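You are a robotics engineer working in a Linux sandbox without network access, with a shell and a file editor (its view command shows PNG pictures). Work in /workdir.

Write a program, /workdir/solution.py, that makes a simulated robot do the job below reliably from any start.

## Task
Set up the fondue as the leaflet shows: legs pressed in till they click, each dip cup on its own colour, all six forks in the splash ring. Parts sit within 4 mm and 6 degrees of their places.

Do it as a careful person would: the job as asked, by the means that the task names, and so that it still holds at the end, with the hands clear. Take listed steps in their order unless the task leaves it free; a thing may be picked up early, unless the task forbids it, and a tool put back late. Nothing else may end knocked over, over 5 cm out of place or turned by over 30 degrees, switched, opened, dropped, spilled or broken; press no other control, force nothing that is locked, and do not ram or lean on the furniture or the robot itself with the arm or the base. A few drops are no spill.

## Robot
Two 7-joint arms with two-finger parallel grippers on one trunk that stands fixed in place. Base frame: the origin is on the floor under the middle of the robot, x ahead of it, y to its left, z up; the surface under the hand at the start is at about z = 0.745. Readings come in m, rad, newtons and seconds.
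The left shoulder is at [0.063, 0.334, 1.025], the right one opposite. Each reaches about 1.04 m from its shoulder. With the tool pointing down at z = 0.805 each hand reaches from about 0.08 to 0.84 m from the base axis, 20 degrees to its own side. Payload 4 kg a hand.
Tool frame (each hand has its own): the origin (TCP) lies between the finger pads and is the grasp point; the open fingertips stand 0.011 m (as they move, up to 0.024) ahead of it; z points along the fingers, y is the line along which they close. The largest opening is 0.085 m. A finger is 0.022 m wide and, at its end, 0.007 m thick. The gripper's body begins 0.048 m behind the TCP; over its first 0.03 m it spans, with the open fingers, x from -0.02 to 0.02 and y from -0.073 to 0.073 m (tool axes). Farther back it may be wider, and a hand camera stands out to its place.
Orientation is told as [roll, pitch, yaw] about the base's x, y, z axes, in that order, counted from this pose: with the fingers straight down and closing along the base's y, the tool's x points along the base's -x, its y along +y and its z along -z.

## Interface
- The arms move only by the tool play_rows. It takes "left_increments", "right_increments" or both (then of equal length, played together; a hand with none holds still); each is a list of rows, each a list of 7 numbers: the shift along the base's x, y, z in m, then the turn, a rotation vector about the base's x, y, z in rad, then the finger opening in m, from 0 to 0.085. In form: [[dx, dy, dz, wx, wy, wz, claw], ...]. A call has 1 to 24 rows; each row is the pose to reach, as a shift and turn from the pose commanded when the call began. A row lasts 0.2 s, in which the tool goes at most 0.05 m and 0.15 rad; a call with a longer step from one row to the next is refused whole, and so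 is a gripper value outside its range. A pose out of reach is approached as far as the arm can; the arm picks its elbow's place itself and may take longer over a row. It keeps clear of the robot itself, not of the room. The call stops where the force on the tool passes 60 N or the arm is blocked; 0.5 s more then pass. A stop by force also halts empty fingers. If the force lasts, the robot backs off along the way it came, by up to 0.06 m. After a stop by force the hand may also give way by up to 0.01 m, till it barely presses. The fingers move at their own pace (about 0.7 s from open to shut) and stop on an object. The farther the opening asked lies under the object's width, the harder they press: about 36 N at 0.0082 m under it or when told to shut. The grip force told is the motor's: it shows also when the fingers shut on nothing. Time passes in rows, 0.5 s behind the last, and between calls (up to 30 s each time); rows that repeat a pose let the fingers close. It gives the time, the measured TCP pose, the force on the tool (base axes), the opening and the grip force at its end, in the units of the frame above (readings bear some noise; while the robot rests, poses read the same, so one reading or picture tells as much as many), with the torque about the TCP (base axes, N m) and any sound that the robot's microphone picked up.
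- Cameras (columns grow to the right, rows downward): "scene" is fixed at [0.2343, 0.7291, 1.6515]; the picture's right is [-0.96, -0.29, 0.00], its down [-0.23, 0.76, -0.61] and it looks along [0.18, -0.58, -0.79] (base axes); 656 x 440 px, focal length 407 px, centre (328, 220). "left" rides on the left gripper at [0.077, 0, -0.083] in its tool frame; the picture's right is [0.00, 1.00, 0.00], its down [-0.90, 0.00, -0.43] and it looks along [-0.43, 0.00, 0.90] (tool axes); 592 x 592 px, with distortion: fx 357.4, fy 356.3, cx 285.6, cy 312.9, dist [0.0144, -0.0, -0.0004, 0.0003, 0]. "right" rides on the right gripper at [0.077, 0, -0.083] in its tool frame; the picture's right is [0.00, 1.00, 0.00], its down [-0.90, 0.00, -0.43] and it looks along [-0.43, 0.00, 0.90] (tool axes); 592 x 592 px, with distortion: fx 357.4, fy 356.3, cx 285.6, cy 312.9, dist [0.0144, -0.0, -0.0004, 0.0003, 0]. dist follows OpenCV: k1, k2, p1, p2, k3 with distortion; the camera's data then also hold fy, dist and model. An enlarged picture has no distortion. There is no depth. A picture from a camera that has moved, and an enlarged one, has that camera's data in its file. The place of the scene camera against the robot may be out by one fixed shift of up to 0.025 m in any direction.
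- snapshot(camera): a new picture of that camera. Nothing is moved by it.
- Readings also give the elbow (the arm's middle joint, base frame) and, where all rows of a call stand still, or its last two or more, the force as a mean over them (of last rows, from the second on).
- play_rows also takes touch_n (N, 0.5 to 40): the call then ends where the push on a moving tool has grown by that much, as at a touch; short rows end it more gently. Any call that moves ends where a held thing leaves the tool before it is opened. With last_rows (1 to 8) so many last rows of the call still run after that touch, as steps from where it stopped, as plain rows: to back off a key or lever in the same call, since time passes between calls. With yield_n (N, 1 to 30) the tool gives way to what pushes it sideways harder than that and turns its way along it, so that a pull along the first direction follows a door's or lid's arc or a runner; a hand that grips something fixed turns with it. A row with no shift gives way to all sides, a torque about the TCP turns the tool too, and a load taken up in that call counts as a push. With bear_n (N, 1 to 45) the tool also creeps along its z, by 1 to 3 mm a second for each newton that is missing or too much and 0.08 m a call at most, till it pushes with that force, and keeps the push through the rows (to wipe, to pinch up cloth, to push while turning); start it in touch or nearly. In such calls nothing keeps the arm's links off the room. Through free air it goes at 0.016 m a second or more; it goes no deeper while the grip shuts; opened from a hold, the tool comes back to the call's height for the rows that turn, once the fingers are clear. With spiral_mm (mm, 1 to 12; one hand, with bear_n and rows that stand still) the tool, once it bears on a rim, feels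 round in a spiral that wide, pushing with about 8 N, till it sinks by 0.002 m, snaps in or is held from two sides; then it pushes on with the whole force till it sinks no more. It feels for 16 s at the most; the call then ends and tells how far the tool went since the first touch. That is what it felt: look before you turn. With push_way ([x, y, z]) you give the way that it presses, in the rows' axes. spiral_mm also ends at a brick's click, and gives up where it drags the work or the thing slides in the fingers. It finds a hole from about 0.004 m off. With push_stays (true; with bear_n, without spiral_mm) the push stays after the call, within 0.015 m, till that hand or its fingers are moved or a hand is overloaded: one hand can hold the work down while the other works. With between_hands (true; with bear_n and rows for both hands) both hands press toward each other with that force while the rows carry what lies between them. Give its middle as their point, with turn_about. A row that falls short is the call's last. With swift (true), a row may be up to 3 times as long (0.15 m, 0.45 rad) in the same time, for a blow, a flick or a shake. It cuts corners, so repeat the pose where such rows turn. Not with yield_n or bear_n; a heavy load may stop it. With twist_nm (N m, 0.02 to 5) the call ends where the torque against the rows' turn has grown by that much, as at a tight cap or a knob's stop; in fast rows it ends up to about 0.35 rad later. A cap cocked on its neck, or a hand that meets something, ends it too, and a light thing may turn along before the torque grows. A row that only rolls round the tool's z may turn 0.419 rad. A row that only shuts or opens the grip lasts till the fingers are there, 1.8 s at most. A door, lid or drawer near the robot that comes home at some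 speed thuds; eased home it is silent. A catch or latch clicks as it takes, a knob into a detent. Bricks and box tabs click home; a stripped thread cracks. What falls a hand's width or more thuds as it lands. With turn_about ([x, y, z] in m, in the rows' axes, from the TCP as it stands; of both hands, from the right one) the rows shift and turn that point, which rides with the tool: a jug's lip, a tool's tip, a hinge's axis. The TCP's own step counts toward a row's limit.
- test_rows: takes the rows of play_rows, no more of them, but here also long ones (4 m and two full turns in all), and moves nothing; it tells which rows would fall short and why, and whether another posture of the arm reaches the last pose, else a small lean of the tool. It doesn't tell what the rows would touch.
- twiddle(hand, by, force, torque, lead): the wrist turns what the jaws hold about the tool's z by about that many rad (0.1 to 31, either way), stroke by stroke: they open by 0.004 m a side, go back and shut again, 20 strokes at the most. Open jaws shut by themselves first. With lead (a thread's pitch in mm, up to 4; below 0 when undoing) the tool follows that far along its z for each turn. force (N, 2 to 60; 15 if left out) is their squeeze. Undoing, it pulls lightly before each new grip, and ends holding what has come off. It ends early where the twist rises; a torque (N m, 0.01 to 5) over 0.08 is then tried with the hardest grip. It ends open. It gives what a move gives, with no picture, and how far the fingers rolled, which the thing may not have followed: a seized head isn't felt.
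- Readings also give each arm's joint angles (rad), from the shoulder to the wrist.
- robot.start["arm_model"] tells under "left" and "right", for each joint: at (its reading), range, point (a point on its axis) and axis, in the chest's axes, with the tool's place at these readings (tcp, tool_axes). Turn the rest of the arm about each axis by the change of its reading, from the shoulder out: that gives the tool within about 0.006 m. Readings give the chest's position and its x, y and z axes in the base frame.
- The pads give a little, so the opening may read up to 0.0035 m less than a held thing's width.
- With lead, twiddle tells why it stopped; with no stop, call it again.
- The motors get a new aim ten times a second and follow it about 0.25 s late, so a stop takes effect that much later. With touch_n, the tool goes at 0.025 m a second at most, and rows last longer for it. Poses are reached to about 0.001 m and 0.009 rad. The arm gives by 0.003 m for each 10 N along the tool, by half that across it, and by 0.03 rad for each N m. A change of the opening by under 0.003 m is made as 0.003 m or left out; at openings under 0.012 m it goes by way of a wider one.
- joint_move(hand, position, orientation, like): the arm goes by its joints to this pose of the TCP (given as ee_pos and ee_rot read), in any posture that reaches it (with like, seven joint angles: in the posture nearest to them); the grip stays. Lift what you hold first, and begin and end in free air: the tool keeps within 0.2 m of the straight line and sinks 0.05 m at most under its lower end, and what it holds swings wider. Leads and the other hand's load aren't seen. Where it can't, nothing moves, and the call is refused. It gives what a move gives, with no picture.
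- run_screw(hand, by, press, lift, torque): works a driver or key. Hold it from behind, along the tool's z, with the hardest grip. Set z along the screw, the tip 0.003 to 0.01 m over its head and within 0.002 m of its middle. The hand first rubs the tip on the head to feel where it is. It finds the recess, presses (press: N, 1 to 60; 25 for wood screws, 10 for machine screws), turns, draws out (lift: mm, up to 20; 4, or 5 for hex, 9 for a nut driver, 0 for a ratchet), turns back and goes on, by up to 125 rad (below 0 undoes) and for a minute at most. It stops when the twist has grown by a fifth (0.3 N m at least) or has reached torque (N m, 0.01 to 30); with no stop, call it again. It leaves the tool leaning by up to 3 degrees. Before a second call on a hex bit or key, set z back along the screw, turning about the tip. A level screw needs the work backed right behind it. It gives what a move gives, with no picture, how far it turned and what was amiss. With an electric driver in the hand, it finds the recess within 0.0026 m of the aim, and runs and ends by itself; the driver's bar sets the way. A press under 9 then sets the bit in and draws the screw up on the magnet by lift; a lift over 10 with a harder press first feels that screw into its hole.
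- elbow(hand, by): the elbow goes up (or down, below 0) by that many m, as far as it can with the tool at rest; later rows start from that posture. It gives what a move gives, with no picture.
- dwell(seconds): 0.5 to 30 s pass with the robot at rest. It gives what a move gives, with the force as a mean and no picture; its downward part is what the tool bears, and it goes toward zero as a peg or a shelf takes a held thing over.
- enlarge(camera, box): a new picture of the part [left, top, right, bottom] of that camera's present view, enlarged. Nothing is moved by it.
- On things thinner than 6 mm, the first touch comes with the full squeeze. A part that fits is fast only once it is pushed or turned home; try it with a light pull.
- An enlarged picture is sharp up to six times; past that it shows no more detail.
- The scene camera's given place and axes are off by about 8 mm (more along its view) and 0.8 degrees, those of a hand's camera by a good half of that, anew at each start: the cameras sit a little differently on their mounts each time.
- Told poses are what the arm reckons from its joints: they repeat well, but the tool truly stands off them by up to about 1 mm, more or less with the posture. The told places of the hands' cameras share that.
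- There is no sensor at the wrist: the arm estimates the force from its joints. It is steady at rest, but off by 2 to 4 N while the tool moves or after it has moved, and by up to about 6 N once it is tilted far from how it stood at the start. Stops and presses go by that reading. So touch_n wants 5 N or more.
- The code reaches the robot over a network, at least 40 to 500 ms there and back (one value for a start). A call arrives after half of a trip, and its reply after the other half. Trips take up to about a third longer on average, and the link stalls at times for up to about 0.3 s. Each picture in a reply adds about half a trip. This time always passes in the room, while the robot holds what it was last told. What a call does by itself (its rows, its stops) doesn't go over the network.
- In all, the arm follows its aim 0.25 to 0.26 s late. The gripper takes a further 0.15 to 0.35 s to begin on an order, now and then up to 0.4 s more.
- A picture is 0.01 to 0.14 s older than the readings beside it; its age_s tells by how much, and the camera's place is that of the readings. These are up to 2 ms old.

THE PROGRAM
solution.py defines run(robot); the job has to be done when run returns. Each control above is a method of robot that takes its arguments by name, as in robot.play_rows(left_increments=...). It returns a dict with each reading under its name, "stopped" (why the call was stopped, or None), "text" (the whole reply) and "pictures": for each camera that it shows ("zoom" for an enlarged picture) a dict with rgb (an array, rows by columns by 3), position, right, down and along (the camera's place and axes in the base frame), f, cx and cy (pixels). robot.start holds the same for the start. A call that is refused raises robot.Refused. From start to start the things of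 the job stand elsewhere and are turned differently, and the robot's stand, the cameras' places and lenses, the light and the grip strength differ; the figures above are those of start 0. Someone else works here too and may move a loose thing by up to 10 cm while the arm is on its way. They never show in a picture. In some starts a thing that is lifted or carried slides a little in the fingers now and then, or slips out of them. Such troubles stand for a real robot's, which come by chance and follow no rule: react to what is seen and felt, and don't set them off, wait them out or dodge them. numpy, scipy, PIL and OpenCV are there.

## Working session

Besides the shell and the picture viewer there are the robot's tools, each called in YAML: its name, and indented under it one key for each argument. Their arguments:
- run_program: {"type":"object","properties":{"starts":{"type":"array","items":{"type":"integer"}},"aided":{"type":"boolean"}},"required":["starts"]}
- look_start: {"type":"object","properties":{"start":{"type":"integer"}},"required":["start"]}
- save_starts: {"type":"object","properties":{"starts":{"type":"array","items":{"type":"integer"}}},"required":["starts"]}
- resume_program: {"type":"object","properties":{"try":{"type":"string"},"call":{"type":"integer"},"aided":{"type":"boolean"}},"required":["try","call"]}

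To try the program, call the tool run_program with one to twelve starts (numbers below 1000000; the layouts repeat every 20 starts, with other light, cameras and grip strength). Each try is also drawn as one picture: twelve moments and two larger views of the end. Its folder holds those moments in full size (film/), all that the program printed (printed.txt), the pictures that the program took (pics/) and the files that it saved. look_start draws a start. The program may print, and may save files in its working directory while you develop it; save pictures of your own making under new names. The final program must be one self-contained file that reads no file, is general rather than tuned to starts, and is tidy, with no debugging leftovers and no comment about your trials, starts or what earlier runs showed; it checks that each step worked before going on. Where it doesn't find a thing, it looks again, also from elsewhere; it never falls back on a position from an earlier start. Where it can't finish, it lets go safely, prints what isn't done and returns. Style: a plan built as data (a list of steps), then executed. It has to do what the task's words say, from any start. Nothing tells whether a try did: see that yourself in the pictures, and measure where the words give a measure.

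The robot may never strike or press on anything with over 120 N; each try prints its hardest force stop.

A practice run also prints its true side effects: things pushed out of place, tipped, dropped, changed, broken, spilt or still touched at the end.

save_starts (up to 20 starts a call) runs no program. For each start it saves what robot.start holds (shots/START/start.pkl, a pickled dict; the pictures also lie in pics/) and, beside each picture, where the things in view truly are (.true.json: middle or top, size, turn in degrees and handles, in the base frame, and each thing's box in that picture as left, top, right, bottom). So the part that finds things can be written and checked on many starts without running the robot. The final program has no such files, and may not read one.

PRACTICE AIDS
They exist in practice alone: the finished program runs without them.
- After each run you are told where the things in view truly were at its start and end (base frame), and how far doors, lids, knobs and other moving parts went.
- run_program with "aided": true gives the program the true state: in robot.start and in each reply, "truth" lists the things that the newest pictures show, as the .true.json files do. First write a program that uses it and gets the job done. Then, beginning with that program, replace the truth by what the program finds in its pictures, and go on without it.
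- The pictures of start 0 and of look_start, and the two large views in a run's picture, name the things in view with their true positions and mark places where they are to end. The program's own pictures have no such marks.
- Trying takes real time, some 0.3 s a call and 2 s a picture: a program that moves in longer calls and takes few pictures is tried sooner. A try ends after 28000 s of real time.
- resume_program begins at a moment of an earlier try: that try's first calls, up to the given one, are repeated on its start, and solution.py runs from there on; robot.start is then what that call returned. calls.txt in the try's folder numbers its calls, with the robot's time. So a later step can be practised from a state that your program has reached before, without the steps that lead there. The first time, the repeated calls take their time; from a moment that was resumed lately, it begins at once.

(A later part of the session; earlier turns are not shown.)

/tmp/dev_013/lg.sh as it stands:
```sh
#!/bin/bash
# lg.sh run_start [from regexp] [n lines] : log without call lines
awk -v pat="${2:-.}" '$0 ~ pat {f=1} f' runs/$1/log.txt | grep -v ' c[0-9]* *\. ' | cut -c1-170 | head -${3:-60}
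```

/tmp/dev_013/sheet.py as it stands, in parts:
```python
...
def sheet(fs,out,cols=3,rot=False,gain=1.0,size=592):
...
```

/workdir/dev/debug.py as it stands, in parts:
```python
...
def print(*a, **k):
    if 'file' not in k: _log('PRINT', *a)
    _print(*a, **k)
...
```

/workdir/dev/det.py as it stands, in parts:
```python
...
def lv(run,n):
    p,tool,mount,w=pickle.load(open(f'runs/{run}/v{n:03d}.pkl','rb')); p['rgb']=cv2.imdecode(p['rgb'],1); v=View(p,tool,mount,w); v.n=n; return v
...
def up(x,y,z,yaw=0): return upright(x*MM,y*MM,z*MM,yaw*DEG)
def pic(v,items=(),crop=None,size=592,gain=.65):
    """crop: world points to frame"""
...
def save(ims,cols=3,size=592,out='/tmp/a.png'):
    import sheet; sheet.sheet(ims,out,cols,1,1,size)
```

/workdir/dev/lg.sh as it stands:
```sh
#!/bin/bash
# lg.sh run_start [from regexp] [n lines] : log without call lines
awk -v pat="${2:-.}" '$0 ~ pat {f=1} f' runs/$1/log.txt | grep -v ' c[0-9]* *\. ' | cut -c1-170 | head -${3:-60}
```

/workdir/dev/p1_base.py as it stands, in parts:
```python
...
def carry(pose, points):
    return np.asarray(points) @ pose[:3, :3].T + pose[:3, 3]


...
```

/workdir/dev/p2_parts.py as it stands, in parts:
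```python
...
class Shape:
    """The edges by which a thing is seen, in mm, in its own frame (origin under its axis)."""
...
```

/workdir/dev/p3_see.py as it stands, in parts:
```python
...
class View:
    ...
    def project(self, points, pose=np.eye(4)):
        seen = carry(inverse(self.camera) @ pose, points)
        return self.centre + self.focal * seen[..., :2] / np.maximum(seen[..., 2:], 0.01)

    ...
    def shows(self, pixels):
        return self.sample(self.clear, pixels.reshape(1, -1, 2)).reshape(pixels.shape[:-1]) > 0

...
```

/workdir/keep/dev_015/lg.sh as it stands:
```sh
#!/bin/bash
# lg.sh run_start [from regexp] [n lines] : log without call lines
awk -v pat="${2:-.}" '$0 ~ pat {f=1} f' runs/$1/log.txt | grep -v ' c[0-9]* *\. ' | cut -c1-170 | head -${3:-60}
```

View /tmp/a.png

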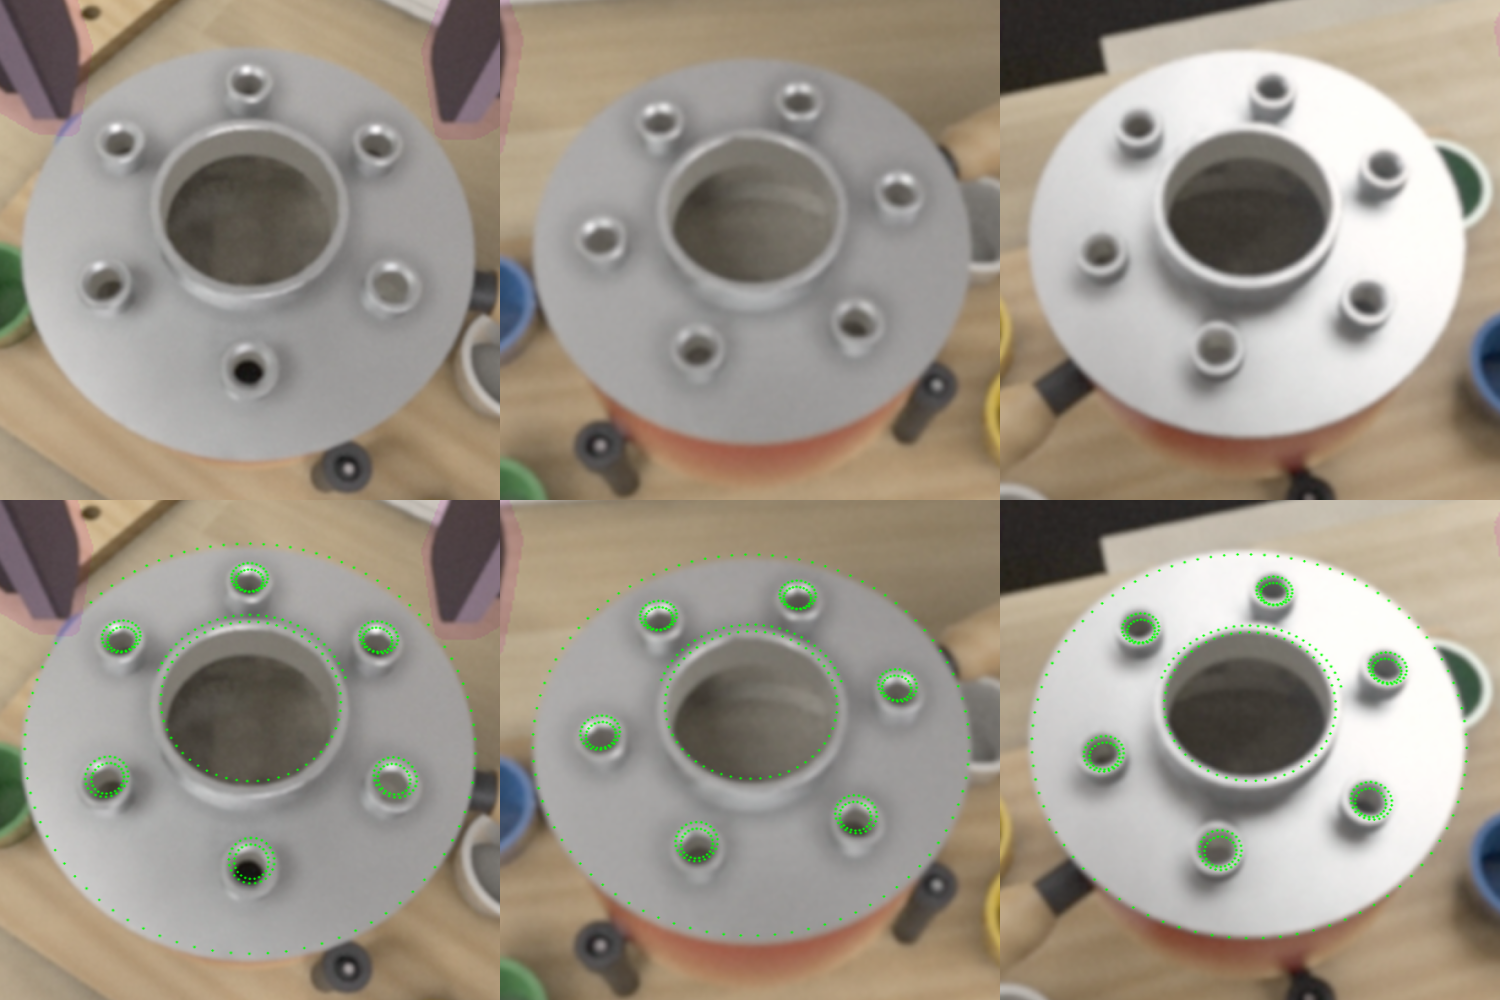

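```bash
cd /workdir; cat > dev/stats2.py <<'EOF'
import re,sys,glob,collections,numpy as np
np.set_printoptions(suppress=True,precision=2,linewidth=200)
D=collections.defaultdict(list)
for f in [g for r in sys.argv[1:] for g in sorted(glob.glob(f'runs/{r}_*/log.txt'))]:
    step=None; n=0
    for l in open(f):
        m=re.search(r'STEP (.*?) \d+\.\ds',l)
        if m: step=re.sub(r' \d|white |blue |green |yellow ','',m[1]); n=0
        if m and 'OPEN' in l: step='open'
        m=re.search(r'let go.*level (\S+)',l)
        if m: D['level',step].append((float(m[1]),f)); D['attempts',step].append((n,f))
        m=re.search(r'(inspect|INSPECT4|review) (\w+) \w* (\w+) sure (\S+) off \[(.*?)\](?: dyaw (\S+))?.*tilt (\S+)',l)
        if m:
            D[m[1]+' sure',m[2]].append((float(m[4]),f)); D[m[1]+' off',m[2]].append((np.linalg.norm(np.array(m[5].split(),float)),f))
        m=re.search(r'load (\S+) (\S+) slid',l)
        if m: D['load',step].append((max(float(m[1]),float(m[2])),f)); n+=1
        m=re.search(r'locate (\w+) sure (\S+)',l)
        if m: D['locate',m[1]].append((float(m[2]),f))
for k in sorted(D):
    v=np.array([x for x,_ in D[k]]); o=np.argsort(v); nm=lambda i:D[k][i][1].split('/')[1].replace('_start','/')
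    if len(sys.argv)>1 and not(k[0]=='attempts' and v.max()==1): print(f'{k[0]:13}{k[1]:16}{len(v):4}',np.percentile(v,[0,10,50,90,100]),nm(o[0]),nm(o[-1]))
EOF
python3 dev/stats2.py 016
```

```text
INSPECT4 off CUP                1 [1.17 1.17 1.17 1.17 1.17] 016/24 016/24
INSPECT4 off FORK               4 [0.9  1.1  1.61 1.8  1.86] 016/21 016/24
INSPECT4 off POT                3 [0.64 0.81 1.48 1.51 1.51] 016/23 016/25
INSPECT4 off SPLASH_RING        1 [2.21 2.21 2.21 2.21 2.21] 016/24 016/24
INSPECT4 sureCUP                1 [0.88 0.88 0.88 0.88 0.88] 016/24 016/24
INSPECT4 sureFORK               4 [0.2  0.36 0.74 0.77 0.77] 016/21 016/24
INSPECT4 surePOT                3 [0.69 0.69 0.71 0.73 0.74] 016/25 016/23
INSPECT4 sureSPLASH_RING        1 [0.49 0.49 0.49 0.49 0.49] 016/24 016/24
attempts     dip cup           32 [1. 1. 1. 1. 3.] 016/20 016/24
attempts     leg               24 [1. 1. 1. 1. 2.] 016/20 016/22
attempts     pot ring           8 [1.  1.  1.  1.6 3. ] 016/21 016/20
inspect off  BURNER             8 [0.33 0.48 0.81 0.98 1.05] 016/26 016/21
inspect off  CUP               32 [0.1  0.22 0.41 0.82 1.14] 016/24 016/24
inspect off  FORK              48 [0.22 0.56 1.53 2.42 2.71] 016/25 016/27
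inspect off  LEG               24 [0.86 0.91 1.48 2.29 2.52] 016/20 016/26
inspect off  POT                8 [0.95 1.02 1.18 1.63 1.79] 016/22 016/20
inspect off  POT_RING           8 [0.17 0.28 0.44 0.81 0.86] 016/23 016/24
inspect off  REGULATOR          8 [0.14 0.2  0.44 0.74 0.88] 016/25 016/22
inspect off  SPLASH_RING        8 [0.2  0.27 0.44 2.26 6.21] 016/26 016/24
inspect sure BURNER             8 [0.81 0.82 0.84 0.89 0.92] 016/20 016/26
inspect sure CUP               32 [0.87 0.9  0.94 0.98 0.98] 016/27 016/24
inspect sure FORK              48 [0.62 0.77 0.85 0.89 0.91] 016/27 016/21
inspect sure LEG               24 [0.74 0.75 0.79 0.82 0.85] 016/26 016/21
inspect sure POT                8 [0.5  0.56 0.73 0.77 0.8 ] 016/23 016/20
inspect sure POT_RING           8 [0.66 0.67 0.7  0.72 0.76] 016/27 016/26
inspect sure REGULATOR          8 [0.84 0.85 0.87 0.91 0.92] 016/27 016/26
inspect sure SPLASH_RING        8 [0.48 0.68 0.81 0.83 0.84] 016/24 016/21
level        burner cup         8 [6.9  7.11 7.35 8.23 8.3 ] 016/23 016/26
level        dip cup           32 [7.3 7.8 8.1 8.5 8.8] 016/20 016/24
level        flame regulator    8 [35.2  35.2  35.45 35.93 36.  ] 016/20 016/26
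level        fork              48 [ 96.5   97.47  98.25  99.56 100.8 ] 016/23 016/21
level        leg               24 [ 9.3   9.36 10.   10.47 10.8 ] 016/20 016/22
level        pot                8 [78.4  78.89 80.4  80.69 80.9 ] 016/26 016/24
level        pot ring           8 [76.3  76.58 76.85 76.96 77.1 ] 016/20 016/22
level        splash ring        8 [159.3  159.37 159.7  160.75 162.5 ] 016/27 016/24
load         burner cup         8 [0.73 0.83 0.9  0.96 0.98] 016/24 016/26
load         dip cup           36 [0.41 0.93 0.98 1.   1.  ] 016/24 016/27
load         flame regulator    8 [0.65 0.66 0.68 0.74 0.8 ] 016/23 016/26
load         fork              48 [0.59 0.75 0.81 0.89 0.94] 016/25 016/20
load         leg               25 [0.66 0.72 0.77 0.79 0.82] 016/21 016/20
load         pot                8 [0.6  0.6  0.7  0.82 0.87] 016/21 016/26
load         pot ring          10 [0.59 0.73 0.81 0.84 0.85] 016/20 016/23
load         splash ring        8 [0.48 0.7  0.82 0.88 0.89] 016/27 016/26
locate       BURNER             8 [0.84 0.84 0.9  0.9  0.9 ] 016/21 016/27
locate       CUP               32 [0.86 0.89 0.93 0.96 0.98] 016/27 016/25
locate       FORK              51 [0.11 0.72 0.83 0.87 0.9 ] 016/21 016/21
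locate       LEG               24 [0.74 0.74 0.78 0.8  0.8 ] 016/20 016/26
locate       POT                8 [0.56 0.57 0.7  0.74 0.78] 016/23 016/26
locate       POT_RING           9 [0.03 0.43 0.65 0.73 0.74] 016/23 016/27
locate       REGULATOR          9 [0.83 0.84 0.86 0.89 0.93] 016/24 016/26
locate       SPLASH_RING        8 [0.75 0.77 0.83 0.86 0.88] 016/24 016/26
review off   CUP               32 [0.22 0.42 0.76 2.31 3.54] 016/23 016/24
review off   FORK              60 [0.   0.   1.36 2.73 4.39] 016/21 016/24
review off   POT_RING           1 [0. 0. 0. 0. 0.] 016/23 016/23
review off   REGULATOR          1 [0. 0. 0. 0. 0.] 016/23 016/23
review sure  CUP               32 [0.69 0.75 0.85 0.93 0.94] 016/24 016/25
review sure  FORK              60 [0.15 0.23 0.7  0.8  0.89] 016/24 016/20
review sure  POT_RING           1 [0.11 0.11 0.11 0.11 0.11] 016/23 016/23
review sure  REGULATOR          1 [0.25 0.25 0.25 0.25 0.25] 016/23 016/23
```

```bash
cd /workdir; sh() { awk -v pat="$2" '$0 ~ pat {f=1} f' runs/$1/log.txt | head -$3 | tail -$4 | sed 's/; the commanded pose.*//; s/q3.*q7 [-0-9.]*//; s/(left hand): the force on the tool changed by as much as was asked//' | cut -c1-150; echo; }; sh 016_start20 'STEP pot ring' 36 25; grep -n -E "STEP .* dip|load" runs/016_start24/log.txt | cut -c1-130 | sed -n 6,18p
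```

```text
 315.7 c199      . play_ l  [422.1 -41.3 886.2] F [1.4, 0.9, 0.2] w 8.6  
 316.4 c200    load 0.83 0.84 slid [ 0.3 -0.2  0. ] turned deg [ 0.2 -0.2 -0.4] foot [ 0.7 -0.3  0.2] [59]
 316.4 c200    host  [396.9   9.1 745. ] yaw -93.0 tilt 0.0 
 316.4 c201      . play_ l  [422.2 -40.  869.1] F [1.2, 0.7, -2.1] w 8.6  
 317.7 c202      . play_ l {'touch_n': 7} [421.5 -40.6 857.9] F [2.4, 0.1, -0.6] w 8.6  ["stopped in row 6 
 319.5 c203      . play_ l  [422.1 -39.8 887.2] F [1.1, 1.2, -0.6] w 8.6  
 320.5 c204    load 0.57 0.59 slid [ 0.2 -0.2  2.3] turned deg [ 0.1  0.9 -0.2] foot [ 0.6 -0.2  2.4] [60]
 320.5 c204    host  [396.9   9.1 745. ] yaw -93.0 tilt 0.0 
 320.5 c205      . play_ l  [422.7 -40.1 872.3] F [1.6, -0.9, 0.1] w 8.6  
 322.0 c206      . play_ l {'touch_n': 7} [422.3 -41.2 859.7] F [-0.8, -0.3, 0.3] w 8.6  ["stopped in row 8 
 324.1 c207      . play_ l  [422.4 -39.6 888.2] F [1.0, -1.0, -2.3] w 8.6  
 325.1 c208    load 0.60 0.82 slid [-1.8  0.1  0.1] turned deg [-0.5  1.3 -1.8] foot [ 0.2  0.1 -0.4] [61]
 325.1 c208    host 0.98 0.98 [396.6   9.6 745. ] yaw -92.9 tilt 0.0 
 325.1 c209      . play_ l  [420.3 -39.6 871. ] F [1.4, -0.3, -0.1] w 8.6  
 326.5 c210      . play_ l {'touch_n': 7} [420.1 -40.3 850.2] F [1.3, 0.6, 0.9] w 8.6  ["stopped in row 10 
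 329.2 c210    let go at [396.8   9.8 821.3] yaw -92.6 tilt 0.2 level 76.3
 329.2 c211      . play_ l  [420.1 -40.  850. ] F [1.5, 1.4, 0.8] w 28.9  
 330.4 c212      . play_ l  [419.9 -39.4 899.9] F [1.7, 0.6, -0.7] w 28.9  
 331.5 c213    inspect POT_RING  True sure 0.71 off [-0.   0.5  0.1] dyaw 0.3 tilt 0.3 [62]
 331.5 c213 STEP pot 0.1s [ 298.6 -244.1  745. ] yaw 1.3 tilt 0.0 left cost 1.9 lean 0->0 w 5 seat [396.6  10.2 826. ] yaw -72.9 tilt 0.0
 331.5 c214      . play_ l  [419.8 -39.9 899.7] F [1.5, 0.8, -0.5] w 25.0  
 332.9 c215      . joint l  [ 314.6 -180.1  894.4] F [0.9, -0.2, 0.0] w 25.0  
 341.4 c216    locate POT sure 0.70 d [0.9 0.7 0. ] dyaw 0.2 [ 299.5 -243.4  745. ] yaw 1.5 tilt 0.0 [63]
 341.4 c217      . play_ l {'touch_n': 7} [ 314.3 -179.8  822.2] F [0.9, 0.5, 0.8] w 25.0  
 345.2 c218      . play_ l  [ 314.3 -180.   822.4] F [1.1, -0.3, 0.6] w 4.7  

116: 197.8 c112 STEP white dip cup 0.0s [ 657.6 -227.4  745. ] yaw 0.0 tilt 0.0 right cost 0.7 lean 0->0 w 53 seat [515.7 -19.  75
128: 231.0 c124    load 0.52 0.96 slid [-1.9  0.5  4.3] turned deg [-0.8 -0.2  0. ] foot [-2.1  1.   4.3] [45]
136: 238.1 c129 STEP blue dip cup 0.1s [654.9 -64.3 745. ] yaw 0.0 tilt 0.0 left cost 0.7 lean 10->10 w 53 seat [502.6 224.6 753. 
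150: 263.4 c143    load 0.41 0.41 slid [-0.   1.5 -0.7] turned deg [ 1.5  0.5 -0. ] foot [ 0.2  0.6 -0.8] [48]
155: 267.8 c147    load 0.54 0.54 slid [ 0.1  0.3 -0.5] turned deg [-0.2 -0.3  0. ] foot [-0.   0.4 -0.5] [49]
160: 272.3 c151    load 0.50 0.50 slid [-0.2  0.   0.1] turned deg [-0.2 -0.2  0. ] foot [-0.3  0.1  0.1] [50]
169: 284.0 c157 STEP yellow dip cup 0.1s [616.4 157.1 745. ] yaw -0.0 tilt 0.0 left cost 0.3 lean 0->0 w 53 seat [416.  -25.8 753.
181: 301.8 c169    load 0.99 0.94 slid [0.3 0.1 0.4] turned deg [-0.2 -0.3 -0. ] foot [0.2 0.2 0.4] [53]
189: 308.6 c174 STEP green dip cup 0.1s [294.9  59.  745. ] yaw 0.0 tilt 0.0 left cost 0.1 lean 0->0 w 53 seat [400.2 217.6 753. ]
201: 324.2 c186    load 0.97 0.97 slid [ 0.4 -0.1 -0. ] turned deg [-0.3 -0.  -0. ] foot [ 0.4  0.  -0. ] [56]
222: 349.6 c204    load 0.74 0.75 slid [ 0.6  0.2 -0.6] turned deg [-0.1 -0.2 -0.6] foot [ 1.2  0.2 -0.7] [59]
241: 385.4 c220    load 0.29 0.65 slid [-1.5  0.8  0.4] turned deg [-0.3  0.3  0.4] foot [-0.6  1.1  0.7] [62]
261: 420.7 c237    load 0.79 0.80 slid [ 0.7  0.4 -0.5] turned deg [-0.1  0.  -0.1] foot [ 0.7  0.5 -0.5] [65]
```

```bash
cd /workdir; sed -n 136,168p runs/016_start24/log.txt | sed 's/; the commanded pose.*//; s/q3.*q7 [-0-9.]*//; s/(left hand): the force on the tool changed by as much as was asked//' | cut -c1-150; cat > /tmp/v.py <<'EOF'
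import sys; sys.path.insert(0,'dev'); import sheet,cv2,glob
ims=[cv2.imread(glob.glob(f'runs/016_start{s}/o{n:03d}_*.jpg')[0]) for s,n in((24,48),(24,50),(24,51),(20,59),(20,60),(20,61))]
sheet.sheet(ims,'/tmp/a.png',3,1,1,592)
EOF
python3 /tmp/v.py
```

```text
 238.1 c129 STEP blue dip cup 0.1s [654.9 -64.3 745. ] yaw 0.0 tilt 0.0 left cost 0.7 lean 10->10 w 53 seat [502.6 224.6 753. ] yaw 3.7 tilt 0.0
 238.1 c130      . play_ r  [516.8 -19.1 901. ] F [-0.8, 1.3, -0.6] w 73.6  
 239.6 c131      . joint r  [ 329.4 -344.4 1139.5] F [-1.2, 0.2, -1.4] w 73.6  
 242.5 c132      . play_ l  [ 329.9  535.2 1140. ] F [-1.8, -0.9, 0.0] w 73.2  
 244.0 c133      . joint l  [652.  -65.1 861.3] F [-1.6, -0.5, -0.9] w 73.2  
 247.9 c134      . play_ l  [652.6 -64.8 847.8] F [-2.1, -0.3, -0.3] w 73.2  
 248.8 c135    locate CUP sure 0.89 d [-3.1 -0.3 -0. ] dyaw 0.0 [651.8 -64.5 745. ] yaw 0.0 tilt 0.0 [47]
 248.8 c136      . play_ l  [648.7 -64.9 827. ] F [-1.6, -0.8, -1.6] w 73.2  
 250.1 c137      . play_ l {'touch_n': 7} [649.6 -64.4 791.5] F [-0.3, -0.3, -0.1] w 73.2  
 252.4 c138      . play_ l  [649.6 -64.5 792.1] F [-0.5, -0.1, -0.2] w 51.9  
 254.5 c139      . play_ l  [649.5 -64.6 852.5] F [0.3, -1.1, -2.8] w 51.7  
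 255.9 c140      . play_ l  [649.2 -64.7 912.9] F [-2.0, -0.6, 0.1] w 51.7  
 257.8 c141      . joint l  [500.5 224.2 911.7] F [-0.4, -1.1, 0.3] w 51.7  
 262.3 c142      . play_ l  [501.1 224.1 837.8] F [-1.6, -1.2, -0.1] w 51.7  
 263.4 c143    load 0.41 0.41 slid [-0.   1.5 -0.7] turned deg [ 1.5  0.5 -0. ] foot [ 0.2  0.6 -0.8] [48]
 263.4 c143    host 0.36 0.96 [457.7  99.3 745. ] yaw -86.2 tilt 0.0 
 263.4 c144      . play_ l  [497.1 221.9 820.5] F [-0.3, -0.9, 0.1] w 51.7  
 264.8 c145      . play_ l {'touch_n': 7} [496.8 222.6 810.2] F [0.0, 0.4, 1.4] w 51.7  ["stopped in row 6 
 266.8 c146      . play_ l  [497.5 222.2 837.9] F [-0.7, -0.8, -2.7] w 51.7  
 267.8 c147    load 0.54 0.54 slid [ 0.1  0.3 -0.5] turned deg [-0.2 -0.3  0. ] foot [-0.   0.4 -0.5] [49]
 267.8 c147    host 0.99 0.99 [457.8  99.3 745. ] yaw -86.2 tilt 0.0 
 267.8 c148      . play_ l  [498.2 222.1 819.6] F [-1.1, -0.4, 0.3] w 51.7  
 269.3 c149      . play_ l {'touch_n': 7} [498.8 221.9 810.1] F [-0.7, 0.0, 0.9] w 51.7  ["stopped in row 7 
 271.3 c150      . play_ l  [498.3 221.6 837.4] F [-1.6, 1.0, -3.0] w 51.7  
 272.3 c151    load 0.50 0.50 slid [-0.2  0.   0.1] turned deg [-0.2 -0.2  0. ] foot [-0.3  0.1  0.1] [50]
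 272.3 c151    host 0.98 0.98 [457.8  99.3 745. ] yaw -86.2 tilt 0.0 
 272.3 c152      . play_ l  [496.7 222.2 819.8] F [-1.6, -0.3, 1.0] w 51.7  
 273.7 c153      . play_ l {'touch_n': 7} [497.5 222.  810.1] F [-3.2, -0.9, 1.6] w 51.7  ["stopped in row 7 
 275.8 c154      . play_ l {'bear_n': 10, 'spiral_mm': 4} [497.1 226.3 799.6] F [-0.8, -0.8, -0.6] w 51.7  ['the left tool went since the first touch:
 281.4 c154    let go at [499.5 229.8 753.8] yaw 4.1 tilt 1.7 level 8.8
 281.4 c155      . play_ l  [497.  226.3 799.5] F [-1.0, -1.0, -0.8] w 73.2  
 282.7 c156      . play_ l  [496.9 226.4 855.2] F [-0.5, -0.9, -1.3] w 73.2  
 284.0 c157    inspect CUP blue True sure 0.93 off [-0.5 -0.6 -0.1]  tilt 0.4 [51]
```

View /tmp/a.png

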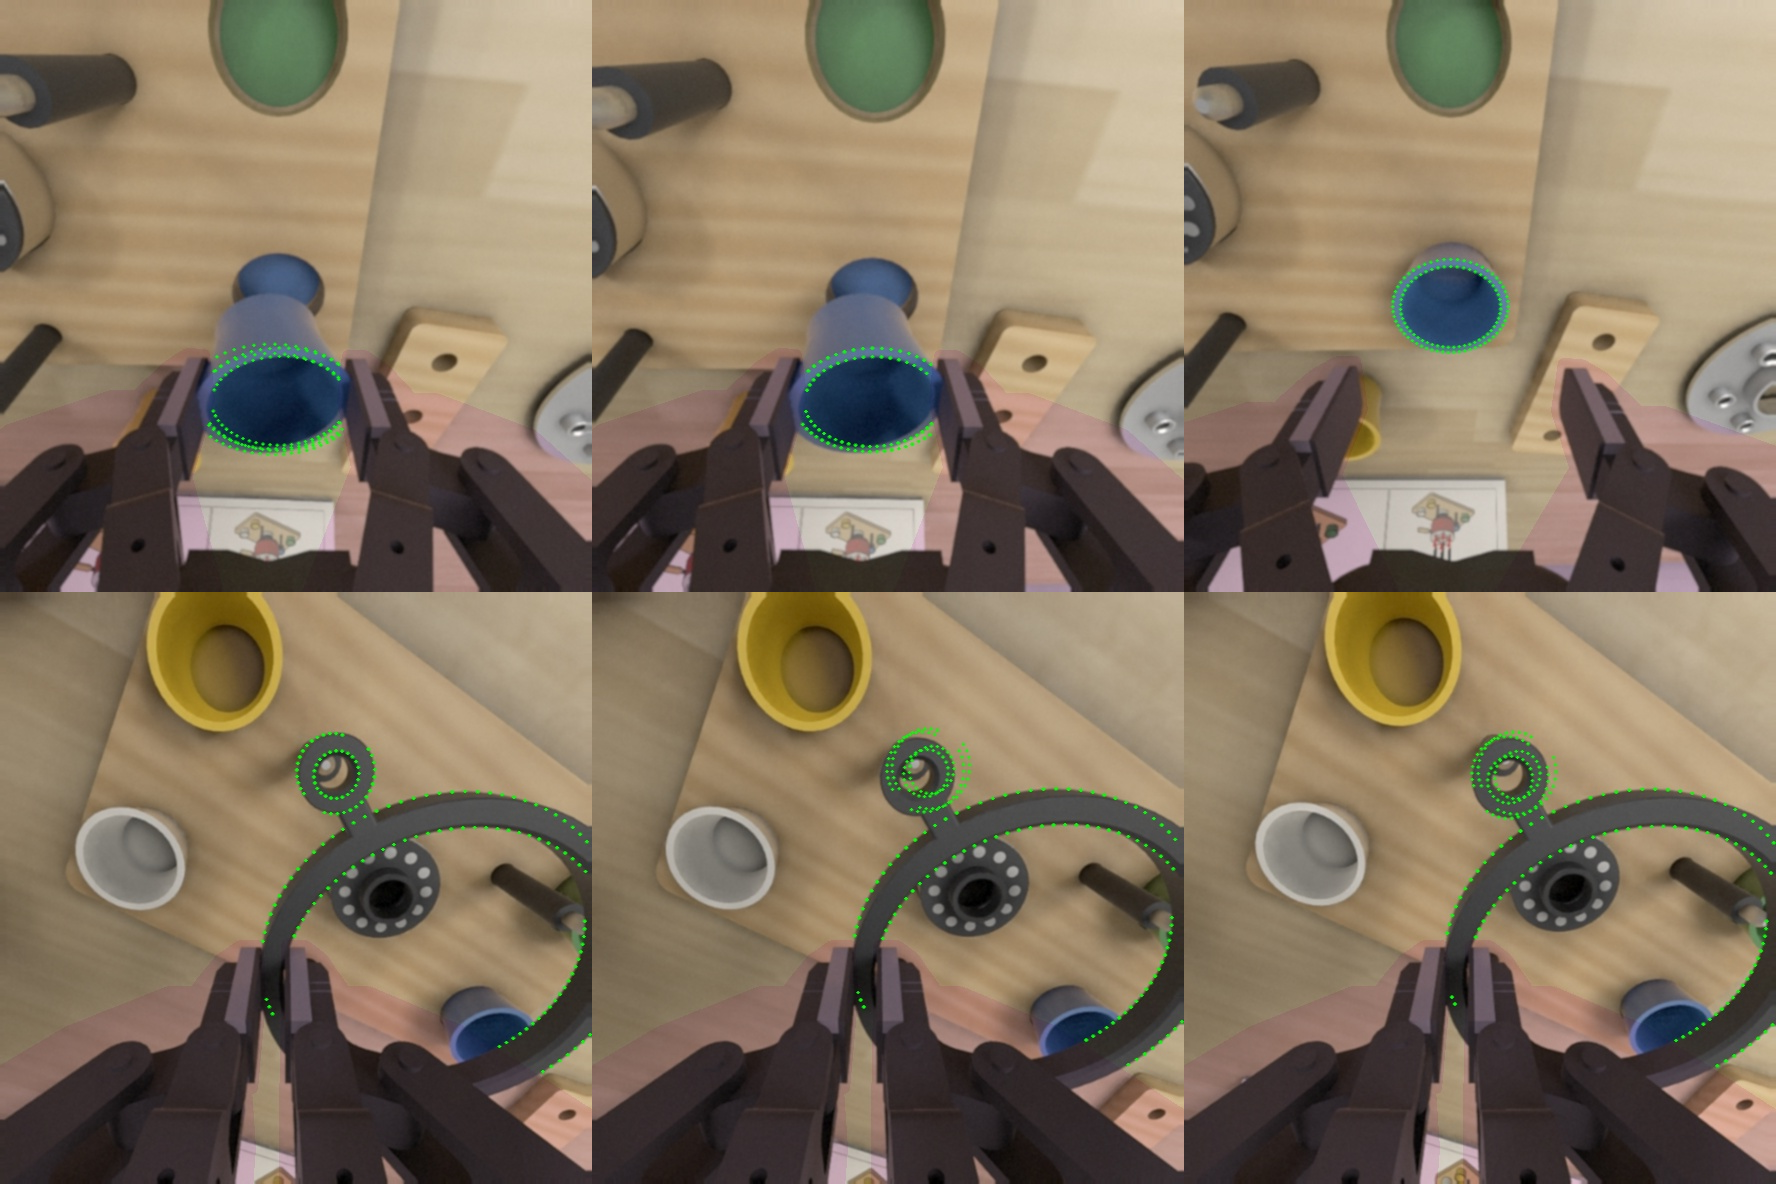

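```bash
cd /workdir; grep -h " cal " runs/016_start2[0-7]/log.txt | cut -c12-200; for s in 24 20; do grep -E "host .*745\. " runs/016_start$s/log.txt | cut -c12-80 | tr '\n' ';' | sed 's/ tilt 0.0//g; s/  */ /g; s/host//g; s/745. //g'; echo; done;  cat > /tmp/v.py <<'EOF'
exec(open('dev/det.py').read()); sys.path.insert(0,'dev')
run='016_start24'
V=[lv(run,n) for n in (48,53,56)]
ims=[]
for v in V:
    box=carry(v.tool,[(x,y,z) for x in(-.03,.03) for y in(-.035,.035) for z in (0,.04)])
    ims.append(pic(v,[],box))
    for z in(0,.01,.02): 
        u=v.project(np.array([[0,0,z]]),v.tool); print(v.n,u)
save(ims,3,592)
EOF
python3 /tmp/v.py
```

```text
cal [396.9  10.  745. ] yaw -93.0 tilt 0.0 [array([4.6, 0.6, 4.6]), array([ 3.9, -1.2,  2.1])] 1.00 1.00 1.00 0.97 0.75 0.97
cal [397.3   8.4 745. ] yaw -93.2 tilt 0.0 [array([2.6, 2.2, 5.2]), array([-4.6, -4.1,  5.8])] 1.00 1.00 1.00 0.97 0.43 0.97
cal [377.  148.1 745. ] yaw -91.5 tilt 0.0 [array([-4.1,  3.3,  7.7]), array([ 4.4,  3.3, -7.7])] 1.00 1.00 1.00 0.96 0.35 0.99
cal [377.7 147.6 745. ] yaw -91.6 tilt 0.0 [array([-1.8, -6.8, -3.1]), array([ -2.6, -12.1,   4.1])] 1.00 1.00 1.00 0.98 0.99 1.00
cal [479.8  89.2 745. ] yaw -89.5 tilt 0.0 [array([-5.7, -1.5, -7.7]), array([-4.3,  2.9,  0.3])] 1.00 1.00 1.00 0.98 0.28 0.97
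cal [480.3  89.8 745. ] yaw -89.4 tilt 0.0 [array([2. , 0.5, 4.6]), array([ 0.4,  5.9, -3.5])] 1.00 1.00 1.00 0.99 0.96 1.00
cal [444.2  77.6 745. ] yaw -86.8 tilt 0.0 [array([-3.8, -2.4, -4.4]), array([-2.9,  6.3,  6.2])] 0.99 1.00 1.00 0.98 0.30 0.99
cal [444.5  77.8 745. ] yaw -86.7 tilt 0.0 [array([-3. ,  0.1,  8.3]), array([-8.2,  6. ,  6.4])] 1.00 1.00 1.00 0.97 0.85 0.98
cal [457.8  99.6 745. ] yaw -86.2 tilt 0.0 [array([ 2.8, -1.1, -9.4]), array([ -7.7,   4.6, -10.1])] 0.97 0.99 0.99 0.94 0.34 0.98
cal [460.6  99.8 745. ] yaw -86.2 tilt 0.0 [array([-2.6,  5.3,  0.8]), array([ 0.8,  1.9, -1.2])] 0.99 1.00 0.98 0.98 0.98 0.98
cal [396.7 142.1 745. ] yaw -84.9 tilt 0.0 [array([-0.3, -1.5,  1. ]), array([ 5.2, -5.9,  4.8])] 1.00 1.00 1.00 0.98 0.00 1.00
cal [396.5 143.  745. ] yaw -84.9 tilt 0.0 [array([ 0.7,  2.8, 10.5]), array([ 1.8,  2.2, -3.9])] 1.00 1.00 1.00 0.99 0.92 1.00
cal [369.9 132.1 745. ] yaw -80.7 tilt 0.0 [array([ 4.4,  0.9, -1.8]), array([-2.3,  6.3, -6.5])] 1.00 1.00 1.00 0.98 0.00 1.00
cal [371.4 132.7 745. ] yaw -80.6 tilt 0.0 [array([-2.6, -2.8, -4.1]), array([3.1, 2. , 3.4])] 1.00 1.00 1.00 0.98 1.00 1.00
cal [482.6 -59.5 745. ] yaw -93.5 tilt 0.0 [array([-5.2, -1.4, -6.5]), array([-1.6, -1.3,  4.5])] 0.99 1.00 0.99 0.99 0.96 0.99
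cal [481.8 -58.9 745. ] yaw -93.6 tilt 0.0 [array([-3.3, -1.9,  6.2]), array([ 3.7, -6.1,  1.6])] 0.97 1.00 0.99 0.97 0.26 0.95
  0.20 0.88 [457.9 99.6 ] yaw -86.2 ;  0.79 0.79 [457.7 99.7 ] yaw -86.2 ;  0.96 0.96 [457.9 99.5 ] yaw -86.2 ;  0.90 0.90 [457.7 99.4 ] yaw -86.2 ;  0.46 0.97 [460.7 99.6 ] yaw -86.3 ;  0.36 0.96 [457.7 99.3 ] yaw -86.2 ;  0.99 0.99 [457.8 99.3 ] yaw -86.2 ;  0.98 0.98 [457.8 99.3 ] yaw -86.2 ;  0.90 0.92 [458.2 99.2 ] yaw -86.2 ;  [458.2 99.2 ] yaw -86.2 ;  [458.2 99.2 ] yaw -86.2 ;
  0.99 0.99 [396.6 10.1 ] yaw -93.0 ;  0.95 0.95 [396.8 10.2 ] yaw -93.0 ;  0.97 0.97 [396.7 9.9 ] yaw -93.0 ;  0.99 0.99 [396.9 9.6 ] yaw -93.0 ;  0.96 0.96 [397.6 8.2 ] yaw -93.2 ;  0.99 0.99 [396.9 9.5 ] yaw -93.0 ;  0.70 0.68 [396.9 9.1 ] yaw -93.0 ;  [396.9 9.1 ] yaw -93.0 ;  [396.9 9.1 ] yaw -93.0 ;  [396.9 9.1 ] yaw -93.0 ;  [396.9 9.1 ] yaw -93.0 ;  [396.9 9.1 ] yaw -93.0 ;  0.98 0.98 [396.6 9.6 ] yaw -92.9 ;
48 [[274.54 415.83]]
48 [[275.33 396.24]]
48 [[276.02 379.24]]
53 [[274.54 415.83]]
53 [[275.33 396.24]]
53 [[276.02 379.24]]
56 [[274.54 415.83]]
56 [[275.33 396.24]]
56 [[276.02 379.24]]
```

View /tmp/a.png

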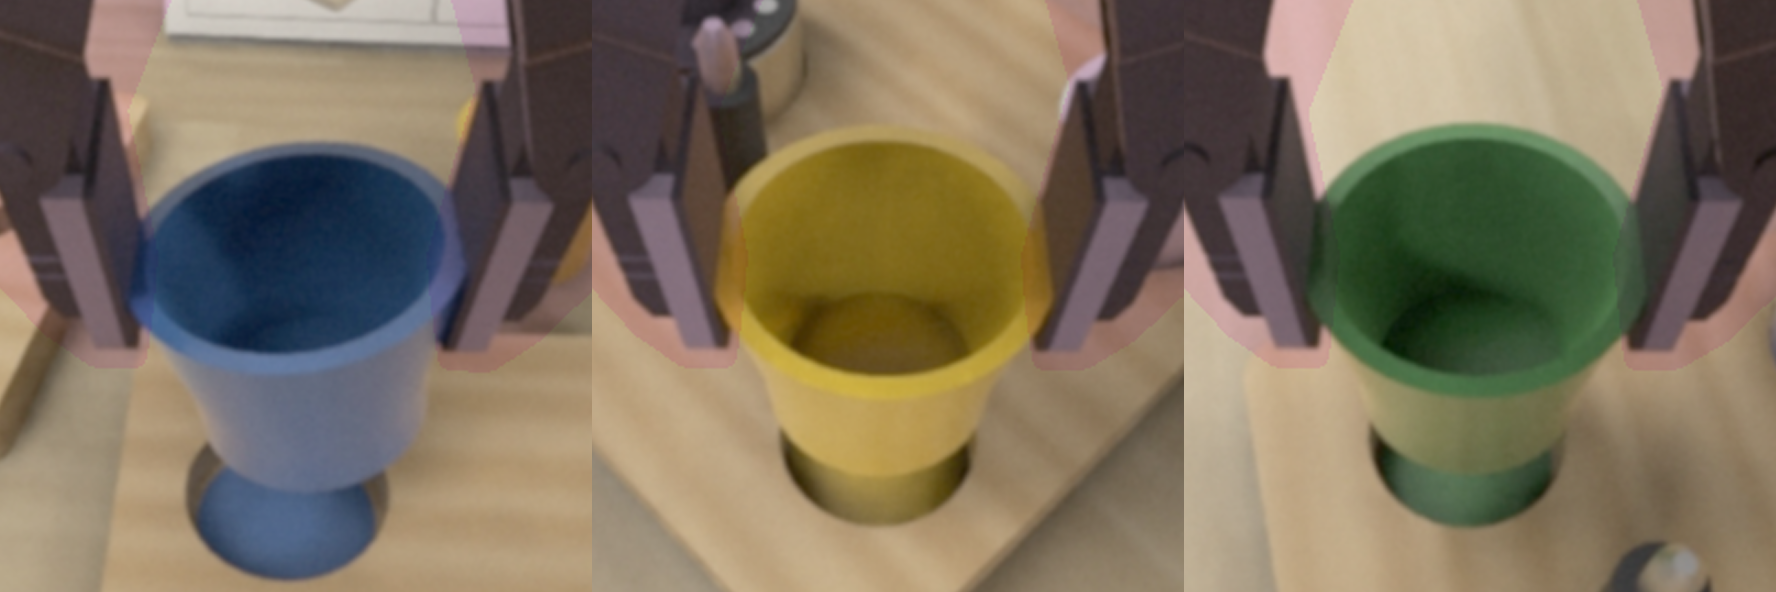

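```bash
cd /workdir; for a in "016_start23 flame.regulator:" "016_start23 fork.6:" "016_start24 fork.2:" "016_start21 fork.1:"; do set -- $a; grep -B4 -m1 "PRINT $2" runs/$1/log.txt | sed 's/q3.*//' | cut -c1-110; dev/lg.sh $1 "PRINT $2" 40 | grep -v review | head -6 | cut -c1-200; echo; done; cat > /tmp/v.py <<'EOF'
exec(open('dev/det.py').read()); sys.path.insert(0,'dev')
run='016_start20'; n=max(int(f[-7:-4]) for f in glob.glob(f'runs/{run}/v[0-9]*.pkl'))
p=up(553,-275,745,-83); ims=[]
def boxs(a,b,z): return Shape(lines=[((-a,s*b,z),(a,s*b,z)) for s in(1,-1)]+[((s*a,-b,z),(s*a,b,z)) for s in(1,-1)])
V=[lv(run,i) for i in range(n-7,n+1)]
V=[v for v in V if v.shows(v.project(carry(p,[(0,0,.09)]))).all()]
for v in V[:3]: ims.append(pic(v,[(boxs(71,51,92),p)],carry(p,[(x,y,z) for x in(-.09,.09) for y in(-.07,.07) for z in(0,.1)])))
save(ims,3,450)
EOF
python3 /tmp/v.py
```

```text
 122.8 c53    locate REGULATOR sure 0.84 d [ 0.1  0.4 -0. ] dyaw -0.1 [418.  319.3 745. ] yaw -12.7 tilt 0.0 [
 122.8 c54      . play_ l {'touch_n': 7} [418.2 319.  780.7] F [0.5, -0.5, 0.8] w 48.0 
 126.4 c55      . play_ l  [418.1 319.  780.6] F [0.5, -0.6, 0.9] w 27.2 
 128.6 c56      . play_ l  [418.2 319.3 841.1] F [-0.8, 0.4, -0.7] w 0.0 
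 130.4 c56 PRINT flame regulator: the part has slipped out of the fingers
 130.4 c56 PRINT flame regulator: the part has slipped out of the fingers
 162.6 c75 STOCK 1.9s 30 37 new: REG(433,290 s0.84) | old: CUPy(654,-80 s0.92) CUPb(631,183 s0.85) CUPg(639,25 s0.78) FOR(539,-273 s0.80) FOR(594,-186 s0.80) FOR(542,-227
 162.6 c75 STEP flame regulator 0.1s [432.6 289.6 745. ] yaw -6.6 tilt 0.0 left cost 0.6 lean 0->0 w 28 seat [443.6  77.4 780. ] yaw -116.7 tilt 0.0
 179.2 c80    locate REGULATOR sure 0.86 d [-0.3  0.7 -0. ] dyaw -0.1 [432.3 290.3 745. ] yaw -6.7 tilt 0.0 [38]
 194.0 c87    load 0.65 0.65 slid [ 0.3 -0.  -0.7] turned deg [ 0.   0.1 -0.2] foot [ 0.4 -0.  -0.7] [39]
 194.0 c87    host 0.99 0.99 0.66 [443.7  77.7 752.3] yaw -41.5 tilt 1.1 

 777.0 c374    locate FORK sure 0.80 d [ 0.4 -0.1  0. ] dyaw -0.0 [ 589.8 -276.7  757.5] yaw 0.0 tilt 0.5 [107
 777.0 c375      . play_ r {'touch_n': 7} [ 589.2 -275.4  924.5] F [1.7, 0.0, -0.4] w 34.0 
 781.4 c376      . play_ r  [ 589.1 -275.8  924.1] F [1.4, 0.3, 0.0] w 13.2 
 783.1 c377      . play_ r  [ 588.3 -275.  1035.6] F [-0.7, -0.2, -1.2] w 0.0 
 785.0 c377 PRINT fork 6: the part has slipped out of the fingers
 785.0 c377 PRINT fork 6: the part has slipped out of the fingers
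 822.9 c396 STOCK 1.3s 108 115 new: FOR(588,-276 s0.80) | old:
 822.9 c396 STEP fork 6 0.0s [ 588.3 -276.2  757. ] yaw -0.0 tilt 0.0 right cost 0.2 lean 0->0 w 14 seat [447.   33.7 844. ] yaw 32.7 tilt 0.0
 833.1 c400    locate FORK sure 0.85 d [ 0.2  0.2 -0. ] dyaw -0.0 [ 588.5 -276.   757. ] yaw -0.0 tilt 0.0 [116]
 847.8 c408    load 0.81 0.80 slid [-0.2 -0.4 -0. ] turned deg [-0.1  0.1  0. ] foot [ 0.  -0.1 -0. ] [117, 118]
 847.8 c408    host 1.00 1.00 0.80 [444.1  79.6 904.8] yaw -27.1 tilt 0.3 [117]

 494.4 c271    locate FORK sure 0.69 d [ 0.1  0.4 -0. ] dyaw -0.0 [ 569.4 -182.7  757. ] yaw 0.0 tilt 0.0 [75]
 494.4 c272      . play_ r {'touch_n': 7} [ 569.1 -182.5  923.5] F [-0.6, 0.3, -1.4] w 34.0 
 498.2 c273      . play_ r  [ 569.3 -182.7  924. ] F [-1.8, 1.6, -1.3] w 13.2 
 499.7 c274      . play_ r  [ 568.9 -183.  1040.6] F [-1.6, 2.7, -1.8] w 0.0 
 501.4 c274 PRINT fork 2: the part has slipped out of the fingers
 501.4 c274 PRINT fork 2: the part has slipped out of the fingers
 528.1 c292 STOCK 1.6s 76 83 new: FOR(569,-183 s0.64) | old: FOR(565,-274 s0.80) FOR(516,-271 s0.83) FOR(517,-226 s0.82) FOR(568,-228 s0.78)
 528.1 c292 STEP fork 2 0.3s [ 569.2 -183.1  757. ] yaw -0.0 tilt 0.0 right cost 1.6 lean 0->0 w 14 seat [418.6 120.7 844. ] yaw 138.7 tilt 0.0
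 542.1 c296    locate FORK sure 0.83 d [ 0.9  0.4 -0. ] dyaw -0.0 [ 570.1 -182.7  757. ] yaw -0.0 tilt 0.0 [84]
 557.9 c304    load 0.67 0.72 slid [-1.1 -0.  -0.2] turned deg [0. 0. 0.] foot [-1.  -0.2 -0.2] [85, 86]
 557.9 c304    host 1.00 1.00 0.60 [459.3 100.8 905.9] yaw -26.3 tilt 0.8 [85]

 396.2 c226 STEP fork 1 0.3s [208.8 404.4 757. ] yaw -0.0 tilt 0.0 left cost 1.1 lean 10->10 w 14 seat [414.7 
 396.2 c227      . play_ l  [376.4 149.6 986.6] F [0.9, 0.2, 1.0] w 34.3 
 398.5 c228      . joint l  [210.9 404.5 992.9] F [-1.0, 0.9, 0.4] w 34.3 
 402.1 c229    locate FORK sure 0.11 d [0.5 2.5 0. ] dyaw -0.0 [209.3 406.9 757. ] yaw -0.0 tilt 0.0 [65]
 402.1 c229 PRINT fork 1: the part is not where it was
 402.1 c229 PRINT fork 1: the part is not where it was
 454.1 c255    INSPECT4 FORK  False sure 0.20 off [-0.4  0.7  0.4]  tilt 0.8 [74, 75, 76, 77]
 454.1 c255 STOCK 1.4s 66 73 new: FOR(491,-147 s0.71) | old: FOR(545,-236 s0.79) FOR(543,-191 s0.81) FOR(541,-146 s0.79) FOR(495,-238 s0.79) FOR(493,-193 s0.78)
 454.1 c255 STEP fork 1 0.4s [ 541.4 -145.7  757.6] yaw 0.0 tilt 0.3 right cost 2.4 lean 0->0 w 14 seat [337.1 172.3 844. ] yaw 13.2 tilt 0.0
 461.2 c258    locate FORK sure 0.90 d [ 0.8 -0.7 -0. ] dyaw -0.0 [ 542.2 -146.4  757.6] yaw 0.0 tilt 0.3 [78]
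 474.3 c266    load 0.84 0.85 slid [0.8 0.4 0.1] turned deg [ 0.2 -0.5  0. ] foot [-0.6 -0.3  0.1] [79, 80]
```

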